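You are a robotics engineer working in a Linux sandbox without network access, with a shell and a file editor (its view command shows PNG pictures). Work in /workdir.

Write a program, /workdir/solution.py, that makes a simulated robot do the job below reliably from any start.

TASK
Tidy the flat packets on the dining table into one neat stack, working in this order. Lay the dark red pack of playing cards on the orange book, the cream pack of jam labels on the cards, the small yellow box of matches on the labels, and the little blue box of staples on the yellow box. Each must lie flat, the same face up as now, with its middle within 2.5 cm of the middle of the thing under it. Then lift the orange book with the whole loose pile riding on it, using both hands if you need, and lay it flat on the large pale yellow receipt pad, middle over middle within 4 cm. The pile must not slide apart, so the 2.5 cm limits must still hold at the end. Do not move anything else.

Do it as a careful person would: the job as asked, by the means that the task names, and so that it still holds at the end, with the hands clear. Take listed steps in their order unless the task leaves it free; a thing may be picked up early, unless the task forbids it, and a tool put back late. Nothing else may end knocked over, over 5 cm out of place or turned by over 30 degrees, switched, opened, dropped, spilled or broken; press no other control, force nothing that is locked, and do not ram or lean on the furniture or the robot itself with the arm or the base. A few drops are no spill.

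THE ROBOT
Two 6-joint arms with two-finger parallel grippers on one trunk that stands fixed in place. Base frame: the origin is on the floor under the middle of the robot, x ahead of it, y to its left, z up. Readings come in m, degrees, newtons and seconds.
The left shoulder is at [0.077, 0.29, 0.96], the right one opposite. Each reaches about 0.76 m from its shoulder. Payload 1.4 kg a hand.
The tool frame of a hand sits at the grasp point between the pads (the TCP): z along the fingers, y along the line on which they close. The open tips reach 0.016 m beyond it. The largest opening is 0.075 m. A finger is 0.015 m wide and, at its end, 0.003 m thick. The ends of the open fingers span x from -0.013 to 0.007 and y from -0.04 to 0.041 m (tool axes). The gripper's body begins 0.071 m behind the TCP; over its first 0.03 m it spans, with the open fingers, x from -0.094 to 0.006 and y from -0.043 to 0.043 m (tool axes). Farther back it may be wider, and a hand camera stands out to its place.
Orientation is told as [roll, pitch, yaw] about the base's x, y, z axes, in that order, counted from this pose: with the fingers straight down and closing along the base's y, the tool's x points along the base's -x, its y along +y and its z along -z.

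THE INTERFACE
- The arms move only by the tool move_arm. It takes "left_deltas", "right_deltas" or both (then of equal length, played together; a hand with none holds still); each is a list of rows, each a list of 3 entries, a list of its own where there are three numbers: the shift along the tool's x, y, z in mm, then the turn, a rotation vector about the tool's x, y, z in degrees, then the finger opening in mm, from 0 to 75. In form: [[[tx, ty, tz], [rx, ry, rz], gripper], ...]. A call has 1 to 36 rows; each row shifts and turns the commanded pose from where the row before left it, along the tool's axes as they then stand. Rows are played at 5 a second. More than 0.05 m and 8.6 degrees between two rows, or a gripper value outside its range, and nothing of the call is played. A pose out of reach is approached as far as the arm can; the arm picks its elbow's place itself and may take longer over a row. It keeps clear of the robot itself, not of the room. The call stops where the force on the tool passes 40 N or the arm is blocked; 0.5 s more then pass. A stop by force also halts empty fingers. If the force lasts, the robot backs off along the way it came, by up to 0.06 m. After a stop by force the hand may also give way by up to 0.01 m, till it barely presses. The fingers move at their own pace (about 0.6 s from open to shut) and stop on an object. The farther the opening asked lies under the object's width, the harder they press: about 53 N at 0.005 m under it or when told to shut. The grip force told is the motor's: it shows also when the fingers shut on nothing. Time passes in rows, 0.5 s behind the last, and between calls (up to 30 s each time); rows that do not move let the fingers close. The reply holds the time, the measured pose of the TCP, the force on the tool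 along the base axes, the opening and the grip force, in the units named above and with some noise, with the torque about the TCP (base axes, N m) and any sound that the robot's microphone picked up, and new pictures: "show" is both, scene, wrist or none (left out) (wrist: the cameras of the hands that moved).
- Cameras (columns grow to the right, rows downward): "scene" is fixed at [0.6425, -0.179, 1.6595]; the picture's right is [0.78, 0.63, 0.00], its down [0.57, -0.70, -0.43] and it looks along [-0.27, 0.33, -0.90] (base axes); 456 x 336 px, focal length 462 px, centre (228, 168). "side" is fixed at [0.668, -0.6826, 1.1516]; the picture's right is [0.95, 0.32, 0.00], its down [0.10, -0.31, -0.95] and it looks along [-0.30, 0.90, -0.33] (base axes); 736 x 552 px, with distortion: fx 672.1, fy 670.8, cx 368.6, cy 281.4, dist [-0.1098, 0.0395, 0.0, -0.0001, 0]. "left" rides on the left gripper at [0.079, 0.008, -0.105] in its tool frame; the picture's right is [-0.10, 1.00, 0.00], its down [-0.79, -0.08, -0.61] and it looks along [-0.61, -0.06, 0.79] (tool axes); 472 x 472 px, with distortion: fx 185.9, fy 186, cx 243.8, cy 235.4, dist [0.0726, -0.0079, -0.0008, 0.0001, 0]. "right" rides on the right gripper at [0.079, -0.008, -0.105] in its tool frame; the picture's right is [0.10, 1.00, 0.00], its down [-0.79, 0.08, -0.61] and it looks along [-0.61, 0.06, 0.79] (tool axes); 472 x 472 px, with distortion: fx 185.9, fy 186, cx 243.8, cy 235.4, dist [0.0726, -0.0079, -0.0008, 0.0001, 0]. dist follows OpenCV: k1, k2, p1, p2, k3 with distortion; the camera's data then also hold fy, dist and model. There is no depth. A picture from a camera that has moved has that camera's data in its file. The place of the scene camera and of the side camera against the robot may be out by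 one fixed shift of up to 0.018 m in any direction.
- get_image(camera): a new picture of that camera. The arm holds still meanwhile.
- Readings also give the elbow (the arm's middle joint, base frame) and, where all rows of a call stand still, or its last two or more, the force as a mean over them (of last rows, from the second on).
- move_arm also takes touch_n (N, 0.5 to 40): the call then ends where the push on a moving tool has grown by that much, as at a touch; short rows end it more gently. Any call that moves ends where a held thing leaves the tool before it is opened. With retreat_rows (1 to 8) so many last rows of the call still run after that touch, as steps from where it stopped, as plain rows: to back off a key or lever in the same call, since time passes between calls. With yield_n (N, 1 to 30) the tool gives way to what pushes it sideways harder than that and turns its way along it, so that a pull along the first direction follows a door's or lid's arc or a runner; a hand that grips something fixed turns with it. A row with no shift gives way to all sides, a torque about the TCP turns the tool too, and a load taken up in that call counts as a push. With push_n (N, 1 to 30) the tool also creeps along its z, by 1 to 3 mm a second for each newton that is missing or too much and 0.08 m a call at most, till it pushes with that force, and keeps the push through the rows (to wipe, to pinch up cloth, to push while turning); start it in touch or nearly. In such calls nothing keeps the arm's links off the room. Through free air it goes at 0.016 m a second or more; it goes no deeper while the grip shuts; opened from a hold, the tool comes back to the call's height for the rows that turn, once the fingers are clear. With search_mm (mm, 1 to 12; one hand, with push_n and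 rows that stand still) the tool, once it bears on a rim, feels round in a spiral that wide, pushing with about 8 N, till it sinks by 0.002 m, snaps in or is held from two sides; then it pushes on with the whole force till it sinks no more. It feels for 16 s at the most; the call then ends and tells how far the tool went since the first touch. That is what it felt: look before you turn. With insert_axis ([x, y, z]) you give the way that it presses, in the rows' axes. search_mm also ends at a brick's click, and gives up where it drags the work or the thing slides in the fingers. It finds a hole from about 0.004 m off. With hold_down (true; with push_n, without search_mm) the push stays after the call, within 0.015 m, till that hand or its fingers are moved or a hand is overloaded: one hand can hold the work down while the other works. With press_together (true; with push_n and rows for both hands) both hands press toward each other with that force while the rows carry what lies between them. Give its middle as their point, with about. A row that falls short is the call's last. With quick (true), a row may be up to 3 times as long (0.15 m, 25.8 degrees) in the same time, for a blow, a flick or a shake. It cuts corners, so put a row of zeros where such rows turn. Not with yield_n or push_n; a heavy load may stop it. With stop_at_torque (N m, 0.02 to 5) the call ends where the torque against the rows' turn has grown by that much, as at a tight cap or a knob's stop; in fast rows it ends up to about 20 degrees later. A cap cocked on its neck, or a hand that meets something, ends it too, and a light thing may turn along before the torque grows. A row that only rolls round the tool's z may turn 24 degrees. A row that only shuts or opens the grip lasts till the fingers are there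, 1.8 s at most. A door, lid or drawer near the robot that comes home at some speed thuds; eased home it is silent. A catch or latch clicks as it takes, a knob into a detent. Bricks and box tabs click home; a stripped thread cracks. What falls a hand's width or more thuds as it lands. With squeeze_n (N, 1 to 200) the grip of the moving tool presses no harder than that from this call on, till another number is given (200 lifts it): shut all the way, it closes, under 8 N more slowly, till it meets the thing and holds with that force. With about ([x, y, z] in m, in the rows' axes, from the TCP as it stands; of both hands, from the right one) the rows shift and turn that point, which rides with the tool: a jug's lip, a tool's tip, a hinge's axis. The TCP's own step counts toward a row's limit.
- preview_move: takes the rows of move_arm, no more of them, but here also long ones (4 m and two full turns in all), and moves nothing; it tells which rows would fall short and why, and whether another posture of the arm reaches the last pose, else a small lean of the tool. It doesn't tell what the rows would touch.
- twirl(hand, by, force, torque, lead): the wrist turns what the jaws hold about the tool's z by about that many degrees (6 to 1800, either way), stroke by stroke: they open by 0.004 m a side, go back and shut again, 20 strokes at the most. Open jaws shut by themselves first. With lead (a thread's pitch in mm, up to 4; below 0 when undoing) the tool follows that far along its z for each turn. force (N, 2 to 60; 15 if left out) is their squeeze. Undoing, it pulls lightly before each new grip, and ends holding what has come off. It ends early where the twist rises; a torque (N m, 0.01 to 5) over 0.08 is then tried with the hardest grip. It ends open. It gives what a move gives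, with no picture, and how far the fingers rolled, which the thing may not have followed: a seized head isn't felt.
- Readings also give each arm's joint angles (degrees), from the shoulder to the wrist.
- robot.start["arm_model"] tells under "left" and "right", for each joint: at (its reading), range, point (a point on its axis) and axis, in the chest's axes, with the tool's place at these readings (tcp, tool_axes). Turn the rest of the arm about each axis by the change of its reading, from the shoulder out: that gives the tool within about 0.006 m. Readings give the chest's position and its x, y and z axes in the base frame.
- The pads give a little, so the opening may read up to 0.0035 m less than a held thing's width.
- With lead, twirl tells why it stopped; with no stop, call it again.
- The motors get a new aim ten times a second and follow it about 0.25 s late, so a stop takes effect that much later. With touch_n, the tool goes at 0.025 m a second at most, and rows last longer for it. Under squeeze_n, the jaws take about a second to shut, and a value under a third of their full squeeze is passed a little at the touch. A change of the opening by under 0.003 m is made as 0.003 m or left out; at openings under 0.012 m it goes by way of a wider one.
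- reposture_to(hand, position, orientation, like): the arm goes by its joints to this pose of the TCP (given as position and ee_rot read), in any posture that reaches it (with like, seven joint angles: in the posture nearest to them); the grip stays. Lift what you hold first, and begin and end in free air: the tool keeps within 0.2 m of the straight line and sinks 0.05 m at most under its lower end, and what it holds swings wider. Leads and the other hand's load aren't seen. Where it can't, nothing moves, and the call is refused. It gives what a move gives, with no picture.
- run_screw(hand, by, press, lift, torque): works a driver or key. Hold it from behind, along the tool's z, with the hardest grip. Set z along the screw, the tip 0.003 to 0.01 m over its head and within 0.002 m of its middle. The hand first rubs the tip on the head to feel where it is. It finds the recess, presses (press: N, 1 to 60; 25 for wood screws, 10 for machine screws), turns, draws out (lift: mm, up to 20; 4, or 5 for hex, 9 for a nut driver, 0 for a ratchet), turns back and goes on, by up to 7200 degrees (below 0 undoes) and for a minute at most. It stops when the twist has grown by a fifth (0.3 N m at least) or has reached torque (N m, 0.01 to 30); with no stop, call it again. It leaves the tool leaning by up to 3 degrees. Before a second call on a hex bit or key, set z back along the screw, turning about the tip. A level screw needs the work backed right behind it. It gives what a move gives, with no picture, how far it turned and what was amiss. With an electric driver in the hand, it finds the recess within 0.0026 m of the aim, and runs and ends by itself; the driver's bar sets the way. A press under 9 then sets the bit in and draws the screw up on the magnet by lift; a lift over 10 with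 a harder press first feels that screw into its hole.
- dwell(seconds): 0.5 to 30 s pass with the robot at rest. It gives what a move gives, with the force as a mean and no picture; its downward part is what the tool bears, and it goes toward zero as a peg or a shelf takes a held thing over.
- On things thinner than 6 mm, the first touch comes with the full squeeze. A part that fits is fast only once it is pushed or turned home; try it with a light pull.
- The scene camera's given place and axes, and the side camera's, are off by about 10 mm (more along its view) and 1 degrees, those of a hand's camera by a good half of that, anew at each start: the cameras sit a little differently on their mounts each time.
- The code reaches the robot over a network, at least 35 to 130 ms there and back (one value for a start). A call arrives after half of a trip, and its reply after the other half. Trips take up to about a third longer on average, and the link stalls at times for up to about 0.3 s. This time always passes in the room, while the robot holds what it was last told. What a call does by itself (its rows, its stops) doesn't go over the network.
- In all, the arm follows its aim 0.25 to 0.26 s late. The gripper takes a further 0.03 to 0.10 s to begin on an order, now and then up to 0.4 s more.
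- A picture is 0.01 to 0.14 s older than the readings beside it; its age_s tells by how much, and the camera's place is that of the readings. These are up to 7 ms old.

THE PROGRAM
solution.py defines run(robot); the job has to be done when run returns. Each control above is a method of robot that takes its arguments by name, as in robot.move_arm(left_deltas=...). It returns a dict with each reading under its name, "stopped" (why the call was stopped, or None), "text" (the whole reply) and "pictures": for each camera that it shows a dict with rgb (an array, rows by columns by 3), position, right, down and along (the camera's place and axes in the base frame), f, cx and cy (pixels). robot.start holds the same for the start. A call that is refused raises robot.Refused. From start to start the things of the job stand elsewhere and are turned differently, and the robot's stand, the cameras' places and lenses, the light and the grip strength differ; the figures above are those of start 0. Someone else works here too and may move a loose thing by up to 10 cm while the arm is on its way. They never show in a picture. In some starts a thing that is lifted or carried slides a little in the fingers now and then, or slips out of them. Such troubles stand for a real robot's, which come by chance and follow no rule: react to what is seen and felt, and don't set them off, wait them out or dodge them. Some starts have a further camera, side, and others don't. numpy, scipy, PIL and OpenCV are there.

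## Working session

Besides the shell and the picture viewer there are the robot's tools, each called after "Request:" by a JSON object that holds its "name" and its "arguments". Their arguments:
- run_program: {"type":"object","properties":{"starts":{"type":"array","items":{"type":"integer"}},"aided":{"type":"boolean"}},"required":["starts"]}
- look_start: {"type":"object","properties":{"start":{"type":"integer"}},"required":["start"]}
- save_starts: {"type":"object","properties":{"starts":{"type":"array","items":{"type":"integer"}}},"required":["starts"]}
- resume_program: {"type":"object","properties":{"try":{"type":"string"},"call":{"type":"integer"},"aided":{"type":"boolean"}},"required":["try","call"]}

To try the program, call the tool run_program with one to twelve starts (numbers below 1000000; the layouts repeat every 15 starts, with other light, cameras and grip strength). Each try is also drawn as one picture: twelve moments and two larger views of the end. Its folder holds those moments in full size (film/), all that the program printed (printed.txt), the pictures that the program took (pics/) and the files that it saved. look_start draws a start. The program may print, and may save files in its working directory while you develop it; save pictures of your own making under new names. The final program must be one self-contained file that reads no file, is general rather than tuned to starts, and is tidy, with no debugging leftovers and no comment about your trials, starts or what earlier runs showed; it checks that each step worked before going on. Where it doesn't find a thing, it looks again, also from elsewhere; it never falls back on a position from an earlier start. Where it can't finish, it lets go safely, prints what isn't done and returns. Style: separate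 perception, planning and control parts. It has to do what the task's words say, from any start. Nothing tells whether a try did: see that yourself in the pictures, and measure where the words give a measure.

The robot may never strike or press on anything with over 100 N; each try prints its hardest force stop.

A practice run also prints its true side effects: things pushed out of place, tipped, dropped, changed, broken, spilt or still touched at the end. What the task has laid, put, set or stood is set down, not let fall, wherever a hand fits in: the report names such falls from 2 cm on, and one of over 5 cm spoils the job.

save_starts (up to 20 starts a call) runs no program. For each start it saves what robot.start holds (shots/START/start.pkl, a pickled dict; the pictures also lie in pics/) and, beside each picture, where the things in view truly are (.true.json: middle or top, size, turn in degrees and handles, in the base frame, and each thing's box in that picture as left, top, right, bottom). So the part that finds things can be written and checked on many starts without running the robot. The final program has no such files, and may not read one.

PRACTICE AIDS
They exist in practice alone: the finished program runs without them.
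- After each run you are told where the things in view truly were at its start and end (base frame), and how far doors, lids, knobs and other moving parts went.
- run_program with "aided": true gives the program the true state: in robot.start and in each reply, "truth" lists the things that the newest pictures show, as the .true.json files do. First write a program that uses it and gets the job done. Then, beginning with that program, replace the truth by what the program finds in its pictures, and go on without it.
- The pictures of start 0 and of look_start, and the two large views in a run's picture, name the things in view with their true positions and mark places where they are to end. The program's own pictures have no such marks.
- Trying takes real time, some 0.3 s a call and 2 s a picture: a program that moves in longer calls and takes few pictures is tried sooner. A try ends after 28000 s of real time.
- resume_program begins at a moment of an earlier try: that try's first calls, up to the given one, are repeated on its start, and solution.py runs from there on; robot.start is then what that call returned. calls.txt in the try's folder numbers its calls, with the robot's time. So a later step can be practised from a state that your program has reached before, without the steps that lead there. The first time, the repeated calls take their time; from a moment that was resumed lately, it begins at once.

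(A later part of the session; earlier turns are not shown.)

```bash
cd /workdir; ls; ls dev dev/src; cat dev/src/a_base.py
```

```text
dev
pics
runs
shots
solution.py
start0
dev:
_all.py
crops.py
data.py
e1.py
e2.py
ev1.py
explib.py
fingfit.py
kin.py
lib.py
lines.py
m.png
m2.png
m_left.png
m_scene.png
mont.py
o1.txt
o2.txt
reach.py
reach2.py
res_left.pkl
res_scene.pkl
src
stiff.py

dev/src:
a_base.py
b_perception.py
"""Stack four packets on the orange book, then lay the book with its pile on the receipt pad.

The file has four parts: geometry and the known things, perception, planning and control.
Lengths are in metres and angles in radians unless a name says otherwise.
"""
import functools
import math
from dataclasses import dataclass

import cv2
import numpy as np
from scipy.spatial.transform import Rotation

# ======================================================================================
# Geometry and the known things
# ======================================================================================

UP = np.array([0.0, 0.0, 1.0])
FINGERS_DOWN = np.diag([-1.0, 1.0, -1.0])
TABLE_Z = 0.75
rad = math.radians


def turn(vector):
    """Rotation matrix (or matrices) of a rotation vector."""
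    return Rotation.from_rotvec(vector).as_matrix()


def turn_vector(matrix):
    return Rotation.from_matrix(matrix).as_rotvec()


def yawed(angle):
    return turn(np.multiply.outer(angle, UP))


def bearing(angle):
    return np.array([math.cos(angle), math.sin(angle), 0.0])


def wrap(angle, period=2 * math.pi):
    return (angle + period / 2) % period - period / 2


def flat_distance(a, b):
    return math.hypot(a[0] - b[0], a[1] - b[1])


@dataclass(frozen=True, eq=False)
class Pose:
    p: np.ndarray
    R: np.ndarray

    def __mul__(self, other):
        return Pose(self.p + self.R @ other.p, self.R @ other.R)

    def inverse(self):
        return Pose(-self.R.T @ self.p, self.R.T)

    def apply(self, points):
        return self.p + np.asarray(points) @ self.R.T

    def shifted(self, by):
        return Pose(self.p + by, self.R)

    def toward(self, other, part):
        swing = turn_vector(other.R @ self.R.T)
        return Pose(self.p + part * (other.p - self.p), turn(part * swing) @ self.R)

    def angle_to(self, other):
        return float(np.linalg.norm(turn_vector(other.R @ self.R.T)))

    @property
    def yaw(self):
        return math.atan2(self.R[1, 0], self.R[0, 0])

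    @property
    def tilt(self):
        return math.acos(min(1.0, self.R[2, 2]))


def lying(centre, yaw):
    return Pose(np.array(centre, float), yawed(yaw))


@dataclass(frozen=True)
class Thing:
    """A box of known size (length, width, thickness) and colour in neutral light."""
    name: str
    size: tuple
    colour: tuple
    plain_sides: bool = True

    @property
    def half(self):
        return np.array(self.size) / 2


CARDS = Thing("pack of playing cards", (0.090, 0.060, 0.016), (160, 62, 68))
LABELS = Thing("pack of jam labels", (0.080, 0.060, 0.008), (218, 208, 186))
MATCHES = Thing("box of matches", (0.070, 0.050, 0.020), (222, 188, 68))
STAPLES = Thing("box of staples", (0.060, 0.035, 0.015), (74, 130, 148))
BOOK = Thing("orange book", (0.200, 0.150, 0.036), (220, 150, 48), plain_sides=False)
PAD = Thing("receipt pad", (0.190, 0.100, 0.012), (214, 198, 108))
BINDER = Thing("red display book", (0.320, 0.233, 0.033), (225, 36, 36), plain_sides=False)
PACKETS = (CARDS, LABELS, MATCHES, STAPLES)
```

```bash
cd /workdir; cat dev/src/b_perception.py
```

```text
# ======================================================================================
# Perception
# ======================================================================================

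CORNER_SIGNS = np.array([[x, y, z] for x in (-1, 1) for y in (-1, 1) for z in (-1, 1)], float)

# Outline of one finger as its hand camera sees it: tool axes, y counted from the pad's face.
FINGER_OUTLINE = np.array([[-0.0370, 0.0, -0.0300], [-0.0072, 0.0, 0.0133], [0.0058, 0.0, 0.0145],
                           [0.0067, 0.0025, 0.0139], [0.0087, 0.0061, -0.0154], [0.0087, 0.0206, -0.0500]])
FINGER_ROOT = np.array([[0.009, 0.028, -0.070], [0.009, 0.0, -0.070], [-0.094, 0.0, -0.070]])
HAND_BODY = CORNER_SIGNS * [0.050, 0.055, 0.045] + [-0.044, 0.0, -0.115]


def to_lab(rgb):
    return cv2.cvtColor(np.asarray(rgb, np.float32) / 255, cv2.COLOR_RGB2LAB)


def tint(lab):
    """Colour with most of the shading taken out."""
    return np.concatenate([lab[..., :1] * 0.15, lab[..., 1:] * 100 / (lab[..., :1] + 30)], -1)


@functools.lru_cache(maxsize=32)
def likeness_table(colour):
    """For 64 levels a channel: how much a colour looks like `colour` in shade or in strong light."""
    levels = np.arange(64) * 4 + 1.5
    cube = tint(to_lab(np.stack(np.meshgrid(levels, levels, levels, indexing="ij"), -1).reshape(-1, 1, 3)))[:, 0]
    best = np.zeros(len(cube), np.float32)
    for gain in np.geomspace(0.35, 1.8, 24):
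        shade = tint(to_lab(np.minimum(np.multiply(colour, gain), 255).reshape(1, 1, 3)))[0, 0]
        gap = np.square(cube - shade).sum(1) / 11.0 ** 2 + (math.log(gain) / 0.9) ** 4
        best = np.maximum(best, 1 / (1 + gap ** 1.5))
    return best.reshape(64, 64, 64)


class View:
    """One picture, freed of its distortion, with the pose of its camera (x right, y down, z along)."""

    def __init__(self, picture):
        rgb = np.ascontiguousarray(picture["rgb"], np.uint8)
        self.shape = rgb.shape[:2]
        self.f, self.centre = float(picture["f"]), np.array([picture["cx"], picture["cy"]], float)
        self.usable = np.ones(self.shape, np.uint8)
        if picture.get("dist") is not None:
            lens, pinhole = (np.array([[self.f, 0, picture["cx"]], [0, fy, picture["cy"]], [0, 0, 1]])
                             for fy in (picture.get("fy", self.f), self.f))
            maps = cv2.initUndistortRectifyMap(lens, np.array(picture["dist"], float), None, pinhole,
                                               self.shape[::-1], cv2.CV_32FC1)
            rgb = cv2.remap(rgb, *maps, cv2.INTER_CUBIC, borderMode=cv2.BORDER_REPLICATE)
            self.usable = cv2.remap(self.usable, *maps, cv2.INTER_NEAREST)
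        self.usable = cv2.erode(self.usable, np.ones((7, 7)), borderValue=0)
        self.rgb, self.lab = rgb, to_lab(rgb)
        axes = Rotation.from_matrix(np.column_stack([picture[k] for k in ("right", "down", "along")]))
        self.camera = Pose(np.array(picture["position"], float), axes.as_matrix())

        smooth = cv2.GaussianBlur(self.lab, (0, 0), 0.8)
        self.gx, self.gy = (cv2.Sobel(smooth, -1, dx, 1 - dx) / 8 for dx in (1, 0))
        xx, yy, xy = (cv2.GaussianBlur((a * b).sum(2), (0, 0), 0.8)
                      for a, b in ((self.gx, self.gx), (self.gy, self.gy), (self.gx, self.gy)))
        energy = xx + yy
        floor = max(1.0, 2.5 * float(np.percentile(energy, 20)))
        self.edges = np.dstack([xx - yy, 2 * xy]) / (energy + floor)[..., None]
        self.roughness = np.linalg.norm(self.edges, axis=2)
        self.noise = floor

    def pixels(self, in_camera):
        return in_camera[..., :2] / np.maximum(in_camera[..., 2:], 1e-3) * self.f + self.centre

    def project(self, points):
        return self.pixels((points - self.camera.p) @ self.camera.R)

    def index(self, pixels):
        """Flat indices of pixels; those outside the picture land on its unusable border."""
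        column = np.clip(pixels[..., 0] + 0.5, 0, self.shape[1] - 1).astype(np.intp)
        return np.clip(pixels[..., 1] + 0.5, 0, self.shape[0] - 1).astype(np.intp) * self.shape[1] + column

    def shadow_of(self, points, margin):
        """Mask of the convex body spanned by the points."""
        local = (points - self.camera.p) @ self.camera.R
        local[:, 2] = np.maximum(local[:, 2], 0.01)
        mask = np.zeros(self.shape, np.uint8)
        cv2.fillConvexPoly(mask, cv2.convexHull(np.rint(self.pixels(local)).astype(np.int32)), 1)
        return cv2.dilate(mask, np.ones((2 * margin + 1,) * 2))

    def usable_without(self, bodies, margin=2):
        usable = self.usable.copy()
        for points in bodies:
            usable[self.shadow_of(points, margin) > 0] = 0
        return usable

    def likeness(self, colour):
        levels = cv2.medianBlur(self.rgb, 3) >> 2
        return likeness_table(tuple(colour))[levels[..., 0], levels[..., 1], levels[..., 2]]

    def spread_edges(self, blur):
        """Edge directions (as double angles), widened so that a coarse search still meets them."""
        return cv2.GaussianBlur(self.edges, (0, 0), blur) * max(1.0, math.hypot(blur, 1.6) / 2.0)

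    def nearest_edges(self, pixels, normals, reach):
        """Offset along each normal to the strongest edge within reach, and how clear that edge is."""
        steps = np.arange(-reach, reach + 0.01, 0.25)
        x, y = np.moveaxis(pixels[:, None] + steps[:, None] * normals[:, None], -1, 0).astype(np.float32)
        gx, gy = (cv2.remap(g, x, y, cv2.INTER_LINEAR) for g in (self.gx, self.gy))
        nx, ny = normals[:, 0, None, None], normals[:, 1, None, None]
        across, along = np.square(gx * nx + gy * ny).sum(2), np.square(gx * ny - gy * nx).sum(2)
        peak = (across[:, 1:-1] >= across[:, :-2]) & (across[:, 1:-1] > across[:, 2:])
        clear = peak * (across / (across + 3 * along + self.noise))[:, 1:-1]
        merit = clear * across[:, 1:-1] ** 0.2 * np.exp(-0.5 * (steps[1:-1] / reach * 1.5) ** 2)
        row, at = np.arange(len(pixels)), merit.argmax(1)
        left, middle, right = (across[row, at + k] for k in range(3))
        shift = np.clip(0.5 * (left - right) / np.minimum(left - 2 * middle + right, -1e-9), -0.5, 0.5)
        return steps[at + 1] + 0.25 * shift, clear[row, at]


def snap_to_edges(view, outline, sigma, usable, reaches=(3.0, 2.5, 2.0, 1.5, 1.5), start=None):
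    """Robust fit of parameters with zero-mean priors `sigma`, so that an outline lies on the edges.

    outline(x) gives points and their directions in the camera's frame, and the points' weights.
    Returns the parameters and the share of the outline that found an edge.
    """
    x, support = np.zeros(len(sigma)) if start is None else start, 0.0
    for reach in reaches:
        points, directions, weights = outline(x)
        pixels = view.pixels(points)
        normals = np.cross(points, directions)[:, :2]
        normals /= np.linalg.norm(normals, axis=1, keepdims=True) + 1e-12
        weights = weights * usable.ravel()[view.index(pixels)]
        offsets, clear = view.nearest_edges(pixels, normals, reach)
        slope = np.column_stack([((view.pixels(outline(x + 1e-5 * unit)[0]) - pixels) * normals).sum(1) / 1e-5
                                 for unit in np.eye(len(x))])
        step = np.zeros(len(x))
        for scale in (reach, reach / 2, reach / 3):
            miss = offsets - slope @ step
            trust = weights * clear ** 2 / (1 + (miss / scale) ** 2) ** 2
            step = np.linalg.solve(slope.T @ (slope * trust[:, None]) + np.diag(1 / sigma ** 2),
                                   slope.T @ (trust * offsets) - x / sigma ** 2)
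        x = x + step
        support = float(weights @ (clear * (abs(offsets - slope @ step) < 1.0)) / (weights.sum() + 1e-9))
    return x, support


def squared_up(view, usable, doubt=rad(4)):
    """The camera's axes, corrected so that the room's straight edges run along the base's axes.

    Returns the axes and their remaining uncertainty.
    """
    finder = cv2.createLineSegmentDetector(cv2.LSD_REFINE_STD, 0.8, 0.6)
    channels = np.clip(view.lab * [2.55, 2, 2] + [0, 88, 88], 0, 255).astype(np.uint8)
    found = [finder.detect(channel)[0] for channel in cv2.split(channels)]
    lines = np.vstack([np.zeros((0, 4))] + [f[:, 0] for f in found if f is not None])
    ends = lines.reshape(-1, 2, 2)
    length = np.linalg.norm(ends[:, 0] - ends[:, 1], axis=1)
    keep = length > 14
    for part in (0.1, 0.5, 0.9):
        keep &= usable.ravel()[view.index(ends[:, 0] * part + ends[:, 1] * (1 - part))] > 0
    if keep.sum() < 8:
        return view.camera.R, doubt
    length = length[keep]
    rays = np.dstack([(ends[keep] - view.centre) / view.f, np.ones((len(length), 2))]) @ view.camera.R.T
    rays /= np.linalg.norm(rays, axis=2, keepdims=True)
    planes, middles = np.cross(rays[:, 0], rays[:, 1]), rays.sum(1)
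    planes /= np.linalg.norm(planes, axis=1, keepdims=True)
    middles /= np.linalg.norm(middles, axis=1, keepdims=True)

    steps = np.linspace(-2.25 * doubt, 2.25 * doubt, 13)
    trials = turn(np.stack(np.meshgrid(steps, steps, steps), -1).reshape(-1, 3))
    misses = abs(np.einsum("tij,nj->tni", trials, planes)).min(2)
    fix = trials[(np.exp(-0.5 * (misses / rad(1.2)) ** 2) @ length).argmax()]
    row = np.arange(len(length))
    for k in range(15):
        fixed = planes @ fix.T
        lever = np.sqrt(np.maximum(1 - (middles @ fix.T) ** 2, 0.02))
        axis = abs(fixed / lever).argmin(1)
        miss = (fixed / lever)[row, axis]
        slope = np.cross(fixed, np.eye(3)[axis]) / lever[row, axis, None]
        sigma = rad(0.15) + 0.25 / length + rad(1.0) * 0.6 ** k
        trust = 1 / sigma ** 2 / (1 + (miss / sigma / 1.5) ** 2) ** 2
        normal = slope.T @ (slope * trust[:, None]) + np.eye(3) / doubt ** 2
        fix = turn(np.linalg.solve(normal, -slope.T @ (trust * miss) - turn_vector(fix) / doubt ** 2)) @ fix
    return fix @ view.camera.R, 1 / math.sqrt(np.linalg.eigvalsh(normal)[0])


def finger_points(outline, opening):
    return [(outline + [0, opening / 2, 0]) * [1, side, 1] for side in (1, -1)]


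def gripper_bodies(tool, opening):
    """Convex pieces of the hand that its own camera sees."""
    tips = finger_points(FINGER_OUTLINE[:5], opening)
    roots = finger_points(np.vstack([FINGER_OUTLINE[[0, 4, 5]], FINGER_ROOT]), opening)
    return [tool.apply(points) for points in tips + roots + [HAND_BODY]]


def calibrate_mount(view, mount, opening):
    """The pose of a hand camera in its tool frame, from where the fingers show; and the fit's support."""
    points, directions = [], []
    for finger in finger_points(FINGER_OUTLINE, opening):
        for a, b, count in zip(finger, finger[1:], (14, 4, 2, 7, 10)):
            points.append(a + np.outer((np.arange(count) + 0.5) / count, b - a))
            directions.append(np.tile(b - a, (count, 1)))
    points, directions = np.vstack(points), np.vstack(directions)

    def moved(x):
        return Pose(mount.p + x[:3], turn(x[3:]) @ mount.R)

    def outline(x):
        camera = moved(x)
        return (points - camera.p) @ camera.R, directions @ camera.R, np.ones(len(points))

    steps = np.arange(-0.0195, 0.02, 0.0015)
    shifts = np.stack(np.meshgrid(steps, steps, steps), -1).reshape(-1, 3)
    local = (points - mount.p - shifts[:, None]) @ mount.R
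    wanted = double_angle(np.cross(*outline(np.zeros(6))[:2])[:, :2])
    met = view.spread_edges(1.0).reshape(-1, 2)[view.index(view.pixels(local))]
    start = np.r_[shifts[(met * wanted).sum((1, 2)).argmax()], 0, 0, 0]
    x, support = snap_to_edges(view, outline, np.repeat([0.006, rad(0.4)], 3), view.usable, start=start)
    return moved(x), support


def double_angle(normals):
    a, b = normals[..., 0], normals[..., 1]
    return np.stack([a * a - b * b, 2 * a * b], -1) / (a * a + b * b + 1e-18)[..., None]


class BoxModel:
    """Sample points of a thing: along its edges, on its top beside the lettering, and around it."""

    def __init__(self, thing, count):
        self.thing, half = thing, thing.half
        spacing = 4 * (half[0] + half[1]) / count
        points, axes, faces = [], [], []
        for axis in range(3):
            u, v = (axis + 1) % 3, (axis + 2) % 3
            number = max(1, round(2 * half[axis] / spacing))
            for su, sv in ((1, 1), (1, -1), (-1, 1), (-1, -1)):
                signs = np.zeros(3)
                signs[[u, v]] = su, sv
                if thing.plain_sides or signs[2] > 0:
                    for part in (np.arange(number) + 0.5) / number * 2 - 1:
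                        points.append((signs + 0.94 * part * np.eye(3)[axis]) * half)
                        axes.append(axis)
                        faces.append([su * np.eye(3)[u], sv * np.eye(3)[v]])
        self.points, self.directions, self.faces = np.array(points), np.eye(3)[axes], np.array(faces)
        rim = np.array([[a, b] for a in np.linspace(-1, 1, 7) for b in np.linspace(-1, 1, 5)
                        if max(abs(a), abs(b)) == 1])
        inner = np.vstack([rim * (1 - 0.2 * half[1] / half[:2]), rim[::2] * [0.65, 0.55]])
        self.top = np.c_[inner, np.ones(len(inner))] * half

    def edges(self, centres, axes):
        """For poses in the camera's frame: edge points, their directions and their weights."""
        points = centres[:, None] + self.points @ axes.swapaxes(1, 2)
        directions = self.directions @ axes.swapaxes(1, 2)
        if not self.thing.plain_sides:
            return points, directions, np.ones(points.shape[:2]), np.ones(points.shape[:2], bool)
        eye = -np.einsum("hi,hij->hj", centres, axes)
        limits = abs(self.faces) @ self.thing.half
        first, second = (eye @ self.faces[:, k].T > limits[:, k] for k in (0, 1))
        border = first ^ second
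        return points, directions, border + 0.35 * (first & second), border


box_model = functools.lru_cache(maxsize=None)(BoxModel)


@dataclass
class Sighting:
    pose: Pose
    score: float
    support: float
    fill: float
    seen: float

    @property
    def quality(self):
        return self.support + self.score


class Finder:
    """Looks for one thing in one view, leaving out what the given bodies hide."""

    def __init__(self, view, thing, hidden=()):
        self.view, self.thing = view, thing
        self.usable = view.usable_without(hidden)
        self.likeness = view.likeness(thing.colour)
        self.random = np.random.default_rng(0)
        self.spread = functools.lru_cache(maxsize=None)(lambda blur: view.spread_edges(blur).reshape(-1, 2))

    def measure(self, centres, axes, blur):
        """Scores of many poses, with the colour match of their tops and the share in view."""
        view, model = self.view, box_model(self.thing, 36)
        usable, likeness = self.usable.ravel(), self.likeness.ravel()
        centres, axes = (centres - view.camera.p) @ view.camera.R, view.camera.R.T @ axes
        points, directions, weights, border = model.edges(centres, axes)
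        pixels = view.pixels(points)
        at = view.index(pixels)
        planes = np.cross(points, directions)
        normals = planes[..., :2] / (np.linalg.norm(planes[..., :2], axis=2, keepdims=True) + 1e-12)
        shown = weights * usable[at]
        seen = shown.sum(1) / (weights.sum(1) + 1e-9)
        edge = ((self.spread(blur)[at] * double_angle(normals)).sum(2) * shown).sum(1) / (shown.sum(1) + 3)

        outward = -np.sign(np.einsum("hni,hi->hn", planes, centres))[..., None] * normals
        around = view.index(pixels + outward * (2 + blur))
        counted = border * usable[around]
        ring = (likeness[around] * counted).sum(1) / (counted.sum(1) + 1e-9)

        top = view.index(view.pixels(centres[:, None] + model.top @ axes.swapaxes(1, 2)))
        counted = usable[top]
        fill = (likeness[top] * counted).sum(1) / (counted.sum(1) + 1.0)
        rough = (view.roughness.ravel()[top] * counted).sum(1) / (counted.sum(1) + 1e-9)
        score = (edge + 0.7 * fill - 0.3 * ring - 0.3 * rough) * np.minimum(1, 0.4 + seen)
        return score, fill, seen

    def metres_per_pixel(self, point):
        return max(0.05, float((point - self.view.camera.p) @ self.view.camera.R[:, 2])) / self.view.f

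    def search(self, middle, extent, height_doubt, yaw=None, yaw_doubt=math.pi / 2, count=4):
        """Sightings of the thing lying flat within `extent` (x, y) of `middle`, the best first."""
        step = max(self.thing.size[1] / 12, 1.5 * self.metres_per_pixel(middle))
        step = min(step, max(extent) / 2)
        blur = float(np.clip(round(0.6 * step / self.metres_per_pixel(middle)), 1, 5))
        offsets = [np.arange(-int(e / step), int(e / step) + 1) * step for e in extent]
        spots = middle + np.stack(np.meshgrid(*offsets, [0.0]), -1).reshape(-1, 3)
        probes = np.array([[a, b, 0] for a in (-0.6, 0, 0.6) for b in (-0.6, 0, 0.6)]) * self.thing.half[1]
        at = self.view.index(self.view.project(spots[:, None] + probes + self.thing.half * UP))
        shown = self.usable.ravel()[at]
        match = (self.likeness.ravel()[at] * shown).sum(1) / (shown.sum(1) + 0.5)
        spots = spots[np.argsort(-match)[:min(1200, int((match > 0.2).sum()))]]
        if not len(spots):
            return []
        turns = int(math.ceil(yaw_doubt / rad(7.5)))
        yaws = (yaw or 0.0) + np.arange(-turns, turns + (yaw_doubt < math.pi / 2)) * yaw_doubt / turns
        scores = np.array([self.measure(spots, np.tile(yawed(a), (len(spots), 1, 1)), blur)[0] for a in yaws])
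        sightings = []
        for _ in range(count):
            k, i = np.unravel_index(scores.argmax(), scores.shape)
            if scores[k, i] < 0.15:
                break
            near = np.linalg.norm(spots - spots[i], axis=1) < 0.3 * self.thing.size[1]
            scores[np.outer(abs(wrap(yaws - yaws[k], math.pi)) < rad(25), near)] = -1
            sightings.append(self.refine(lying(spots[i], yaws[k]), step, rad(5), height_doubt))
        return sorted(sightings, key=lambda s: -s.quality)

    def refine(self, pose, doubt, yaw_doubt, height_doubt, tilt_doubt=1e-4):
        """The best pose near a guess: a shrinking random search, then a fit to the edges."""
        ray = pose.p + self.thing.half * UP - self.view.camera.p
        lift = ray / ray[2] if abs(ray[2]) > 0.3 * np.linalg.norm(ray) else UP
        moves = np.array([[1, 0, 0], [0, 1, 0], lift])
        sigma = np.array([doubt, doubt, height_doubt, tilt_doubt, tilt_doubt, yaw_doubt])

        def posed(x):
            return pose.p + x[..., :3] @ moves, turn(x[..., 3:]) @ pose.R

        mean, spread = np.zeros(6), np.diag(sigma ** 2)
        coarse = np.clip(0.5 * max(doubt, 0.3 * height_doubt) / self.metres_per_pixel(pose.p), 1, 5)
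        for blur in np.rint(np.geomspace(coarse, 0.7, 7)):
            trials = np.vstack([mean, self.random.multivariate_normal(mean, spread, 300, method="eigh")])
            score = self.measure(*posed(trials), float(blur))[0] - 0.004 * np.square(trials / sigma).sum(1)
            elite = trials[np.argsort(-score)[:25]]
            mean, spread = elite[:10].mean(0), 1.3 * np.cov(elite.T) + np.diag((0.03 * sigma) ** 2)

        camera, model = self.view.camera, box_model(self.thing, 110)

        def outline(x):
            centre, axes = posed(x)
            parts = model.edges(((centre - camera.p) @ camera.R)[None], (camera.R.T @ axes)[None])
            return [part[0] for part in parts[:3]]

        x, support = snap_to_edges(self.view, outline, sigma * [3, 3, 1, 1, 1, 3], self.usable, start=mean)
        centre, axes = posed(x)
        score, fill, seen = (float(v[0]) for v in self.measure(centre[None], axes[None], 1.0))
        return Sighting(Pose(centre, axes), score, support, fill, seen)
```

```bash
cd /workdir; cat dev/kin.py dev/explib.py dev/lib.py dev/ev1.py dev/data.py dev/mont.py
```

```text
import numpy as np, math
from scipy.spatial.transform import Rotation as Rot
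DOWN = np.diag([-1.0, 1.0, -1.0])
def rotv(v):
    return Rot.from_rotvec(v).as_matrix()
def rvec(R):
    return Rot.from_matrix(R).as_rotvec()
def rpy_to_R(rpy):
    return Rot.from_euler('xyz', rpy, degrees=True).as_matrix() @ DOWN
def R_to_rpy(R):
    return Rot.from_matrix(R @ DOWN).as_euler('xyz', degrees=True)
def tool_R(yaw, lean, roll=0.0):
    """fingers lean by `lean` deg toward heading `yaw`"""
    return Rot.from_euler('xyz', [roll, -lean, yaw], degrees=True).as_matrix() @ DOWN
def axrot(a, t):
    x,y,z=a; c=math.cos(t); s=math.sin(t); C=1-c
    return np.array([[c+x*x*C,x*y*C-z*s,x*z*C+y*s],[y*x*C+z*s,c+y*y*C,y*z*C-x*s],[z*x*C-y*s,z*y*C+x*s,c+z*z*C]])
class Chain:
    def __init__(s, start, side):
        m=start['arm_model'][side]; keep=[0,1,3,4,5,6]
        C=np.array(start['chest axes']).T; o=np.array(start['chest position'])
        s.q0=np.radians(m['at'])[keep]; s.rng=np.radians(m['range'])[keep]
        s.pt=np.array(m['point'])[keep]@C.T+o
        ax=np.array(m['axis'])[keep]@C.T; s.ax=ax/np.linalg.norm(ax,axis=1)[:,None]
        s.p0=C@np.array(m['tcp'])+o
        U,_,V=np.linalg.svd(C@np.array(m['tool_axes']).T); s.R0=U@V
    def fk(s,q):
        R=np.eye(3); t=np.zeros(3); P=[];A=[]
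        for i in range(6):
            P.append(R@s.pt[i]+t); A.append(R@s.ax[i])
            Ri=axrot(s.ax[i],q[i]-s.q0[i])
            t=t+R@(s.pt[i]-Ri@s.pt[i]); R=R@Ri
        return R@s.p0+t, R@s.R0, np.array(P), np.array(A)
    def jac(s,q):
        p,R,P,A=s.fk(q)
        return np.vstack([np.cross(A,p-P).T,A.T])
    def ik(s,p,R,q=None,it=60):
        q=s.q0.copy() if q is None else q.copy()
        for _ in range(it):
            pp,RR,P,A=s.fk(q)
            e=np.r_[p-pp,0.2*rvec(R@RR.T)]
            if np.linalg.norm(e)<2e-4: return q,True
            J=np.vstack([np.cross(A,pp-P).T,0.2*A.T])
            dq=J.T@np.linalg.solve(J@J.T+1e-4*np.eye(6),e)
            dq*=min(1,0.4/np.abs(dq).max())
            q=np.clip(q+dq,s.rng[:,0],s.rng[:,1])
        return q,False
def side_R(head, dip=0.0, flip=False):
    h=np.radians(head); d=np.radians(dip)
    z=np.array([np.cos(h)*np.cos(d),np.sin(h)*np.cos(d),-np.sin(d)]); x=np.array([-np.sin(h),np.cos(h),0])
    if flip: x=-x
    return np.column_stack([x,np.cross(z,x),z])
import pickle
class Log:
    def __init__(s, robot):
        s.r=robot; s.rec=[('start',{},robot.start)]; s.last=robot.start
        s.cmd={h:(np.array(robot.start[h+'_position']),rpy_to_R(robot.start[h+'_ee_rot'])) for h in('left','right')}
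        s.grip={'left':75.0,'right':75.0}
        s.chain={h:Chain(robot.start,h) for h in('left','right')}
    def call(s,name,tag='',**k):
        out=getattr(s.r,name)(**k); s.rec.append((name,dict(k,tag=tag,cmd=dict(s.cmd)),out))
        if 'left_position' in out: s.last=out
        return out
    def pose(s,h): return np.array(s.last[h+'_position']),rpy_to_R(s.last[h+'_ee_rot'])
    def rows(s,h,way,step=0.03,turn=8.0):
        p,R=s.cmd[h]; rows=[]
        for (p1,R1,g) in way:
            p1=np.array(p1,float); v=rvec(R.T@R1)
            n=max(1,int(np.ceil(max(np.linalg.norm(p1-p)/step,np.degrees(np.linalg.norm(v))/turn))))
            d=(p1-p)/n
            for i in range(n):
                rows.append([list(map(float,R.T@d*1000)),list(map(float,np.degrees(v/n))),float(g)])
                R=R@rotv(v/n)
            p=p1; s.grip[h]=g
        s.cmd[h]=(p,R)
        return rows
    def go(s,h,p,R,g=None,step=0.03,turn=8.0,tag='',hold=0,**k):
        g=s.grip[h] if g is None else g
        rows=s.rows(h,[(p,R,g)],step,turn)+[[[0,0,0],[0,0,0],g]]*hold
        while rows:
            part,rows=rows[:36],rows[36:]
            kk=dict(k)
            if rows: kk.pop('show',None)
            o=s.call('move_arm',tag=tag,**{h+'_deltas':part},**kk)
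            if o['stopped']: break
        s.report(h,tag)
        return o
    def report(s,h,tag=''):
        o=s.last; p,R=s.pose(h); pc,Rc=s.cmd[h]
        print(f"{tag:12s} t={o['time_s']:.1f} {h[0]} p={np.round(p,4)} err={np.round((p-pc)*1000,1)} rot={np.round(np.degrees(rvec(R@Rc.T)),1)} F={o[h+'_ft_force']} M={o[h+'_moment']} open={o[h+'_opening']} gf={o[h+'_grip_force']} q={o[h+'_joint angles']} stop={o['stopped']}")
    def save(s):
        pickle.dump(s.rec,open('rec.pkl','wb'))
def truth(o):
    t=o.get('truth')
    if isinstance(t,dict): t=t.get('things',t)
    return {x['name']:x for x in t}
import sys,glob; sys.path.insert(0,'/workdir/dev')
_src=''.join(open(f).read() for f in sorted(glob.glob('/workdir/dev/src/*.py')))
open('/workdir/dev/_all.py','w').write(_src)
from _all import *
from data import load, NAMES
from mont import mont
KINDS=dict(cards=CARDS,labels=LABELS,matches=MATCHES,staples=STAPLES,book=BOOK,pad=PAD,red=BINDER)
def true_pose(k,t):
    off={'cards':90,'pad':90,'book':90,'red':90}.get(k,0)
    c=np.array(t['centre'],float)
    if k=='red': c[2]=0.7665
    yaw=t['yaw']+off if k!='book' else 0
    return lying(c,rad(yaw))
def read_pose(o,h):
    return Pose(np.array(o[h+'_position']),Rotation.from_euler('xyz',o[h+'_ee_rot'],degrees=True).as_matrix()@FINGERS_DOWN)
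def draw(view,items,scale=2,usable=None):
    im=cv2.resize(view.rgb[...,::-1],None,fx=scale,fy=scale,interpolation=cv2.INTER_CUBIC)
    if usable is not None:
        m=cv2.resize(usable,None,fx=scale,fy=scale,interpolation=cv2.INTER_NEAREST); im[m==0]=im[m==0]//2+40
    for thing,pose,col in items:
        m=box_model(thing,110); c=view.camera
        P,_,w,_=m.edges(((pose.p-c.p)@c.R)[None],(c.R.T@pose.R)[None])
        for u,ww in zip(view.pixels(P[0]),w[0]):
            if ww>0 and abs(u).max()<5000: cv2.circle(im,tuple(np.rint((u+.5)*scale-.5).astype(int).tolist()),1,col,-1)
    return im
np.set_printoptions(precision=3,suppress=True,linewidth=200)
from lib import *; import time,pickle
cam=sys.argv[1]; res=[]; bad=[]
for s in range(int(sys.argv[2]),int(sys.argv[3])):
    d,T=load(s); v=View(d['pictures'][cam]); hid=[]; t0=time.time()
    if cam!='scene':
        tool=read_pose(d,cam); mount,sup=calibrate_mount(v,tool.inverse()*v.camera,0.075)
        v.camera=tool*mount; R,sd=squared_up(v,v.usable_without(gripper_bodies(tool,0.075),6))
        tool=Pose(tool.p,R@mount.R.T); v.camera=tool*mount; hid=gripper_bodies(tool,0.075)
    else:
        R,sd=squared_up(v,v.usable,rad(1.5)); v.camera=Pose(v.camera.p,R)
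    for k,th in KINDS.items():
        if k not in T: continue
        tp=true_pose(k,T[k]); F=Finder(v,th,hid)
        seen=F.measure(tp.p[None],tp.R[None],1.0)[2][0]
        if th in PACKETS: S=F.search(np.array([0.42,0.03,tp.p[2]]),(0.14,0.42),0.008)
        else: S=F.search(np.array([0.6,0.03,tp.p[2]]),(0.12,0.3),0.012)
        ok=[flat_distance(x.pose.p,tp.p)<0.035 and abs(wrap(x.pose.yaw-tp.yaw,math.pi))<rad(10) for x in S]
        for x,o in zip(S,ok):
            top=v.rgb.reshape(-1,3)[v.index(v.project(x.pose.apply(box_model(th,36).top)))]
            res.append(dict(s=s,k=k,ok=o,first=x is S[0],err=x.pose.p-tp.p,dyaw=wrap(x.pose.yaw-tp.yaw,math.pi),score=x.score,support=x.support,fill=x.fill,seen=x.seen,tseen=seen,col=np.median(top,0)))
        if seen>0.75 and not(S and ok[0]):
            print(s,k,'MISS',round(seen,2),[(o,round(x.score,2),round(x.support,2),round(x.fill,2)) for x,o in zip(S,ok)])
            im=draw(v,[(th,tp,(0,255,0))]+[(th,x.pose,(255,0,0)) for x in S[:1]],1); cv2.putText(im,f'{s} {k}',(5,15),0,.5,(0,255,0)); bad.append(im)
print('time',time.time()-t0)
for k in KINDS:
    g=[r for r in res if r['k']==k and r['ok'] and r['first']]; b=[r for r in res if r['k']==k and not r['ok'] and np.linalg.norm(r['err'])>0.04]
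    if not g: continue
    E=np.array([r['err'] for r in g])*1000
    f=lambda rs,key:np.percentile([r[key] for r in rs],[0,10,50,90,100]).round(2) if rs else None
    print(k,len(g),'err',E.mean(0).round(1),E.std(0).round(1),'yaw',np.degrees(np.std([r['dyaw'] for r in g])).round(2),'col',np.median([r['col'] for r in g],0))
    print('   good',f(g,'score'),f(g,'support'),f(g,'fill')); print('   bad ',f(b,'score'),f(b,'support'),f(b,'fill'))
pickle.dump(res,open(f'/workdir/dev/res_{cam}.pkl','wb'))
if bad: mont(bad[:12],f'/workdir/dev/m_{cam}.png',4)
import pickle, json, glob, numpy as np
NAMES={'cards':'pack of playing cards','labels':'pack of jam labels','matches':'box of matches','staples':'box of staples','book':'confitures cookery book','pad':'pad of rent receipts','under':'pains cookery book','cons':'conserves cookery book','red':'red display book','laptop':'black laptop'}
def load(s):
    d=pickle.load(open(f'/workdir/shots/{s}/start.pkl','rb')); T={}
    for f in glob.glob(f'/workdir/shots/{s}/pics/*.true.json'):
        for t in json.load(open(f))['things']: T[t['name']]=t
    return d,{k:T[n] for k,n in NAMES.items() if n in T}
def proj(pic,P):
    P=np.asarray(P,float)-pic['position']
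    x=P@pic['right'];y=P@pic['down'];z=P@pic['along']
    x=x/z;y=y/z
    if 'dist' in pic:
        k1,k2,p1,p2,k3=pic['dist'];r2=x*x+y*y;g=1+k1*r2+k2*r2*r2+k3*r2**3
        x,y=x*g+2*p1*x*y+p2*(r2+2*x*x),y*g+p1*(r2+2*y*y)+2*p2*x*y
    return np.stack([pic['f']*x+pic['cx'],pic.get('fy',pic['f'])*y+pic['cy']],-1)
import sys, cv2, numpy as np
def mont(files, out, cols=3, scale=1.0, labels=None):
    ims=[cv2.imread(f) if isinstance(f,str) else f for f in files]
    ims=[cv2.resize(i,None,fx=scale,fy=scale,interpolation=cv2.INTER_CUBIC if scale>1 else cv2.INTER_AREA) for i in ims]
    h=max(i.shape[0] for i in ims); w=max(i.shape[1] for i in ims)
    rows=(len(ims)+cols-1)//cols
    M=np.zeros((rows*h,cols*w,3),np.uint8)
    for k,i in enumerate(ims):
        r,c=divmod(k,cols)
        i=i.copy()
        if labels: cv2.putText(i,str(labels[k]),(4,16),0,0.5,(0,255,0),1)
        M[r*h:r*h+i.shape[0],c*w:c*w+i.shape[1]]=i
    cv2.imwrite(out,M)
if __name__=='__main__':
    mont(sys.argv[4:],sys.argv[1],int(sys.argv[2]),float(sys.argv[3]),[f.split('/')[-1] if not f.startswith('shots') else f.split('/')[1] for f in sys.argv[4:]])
```

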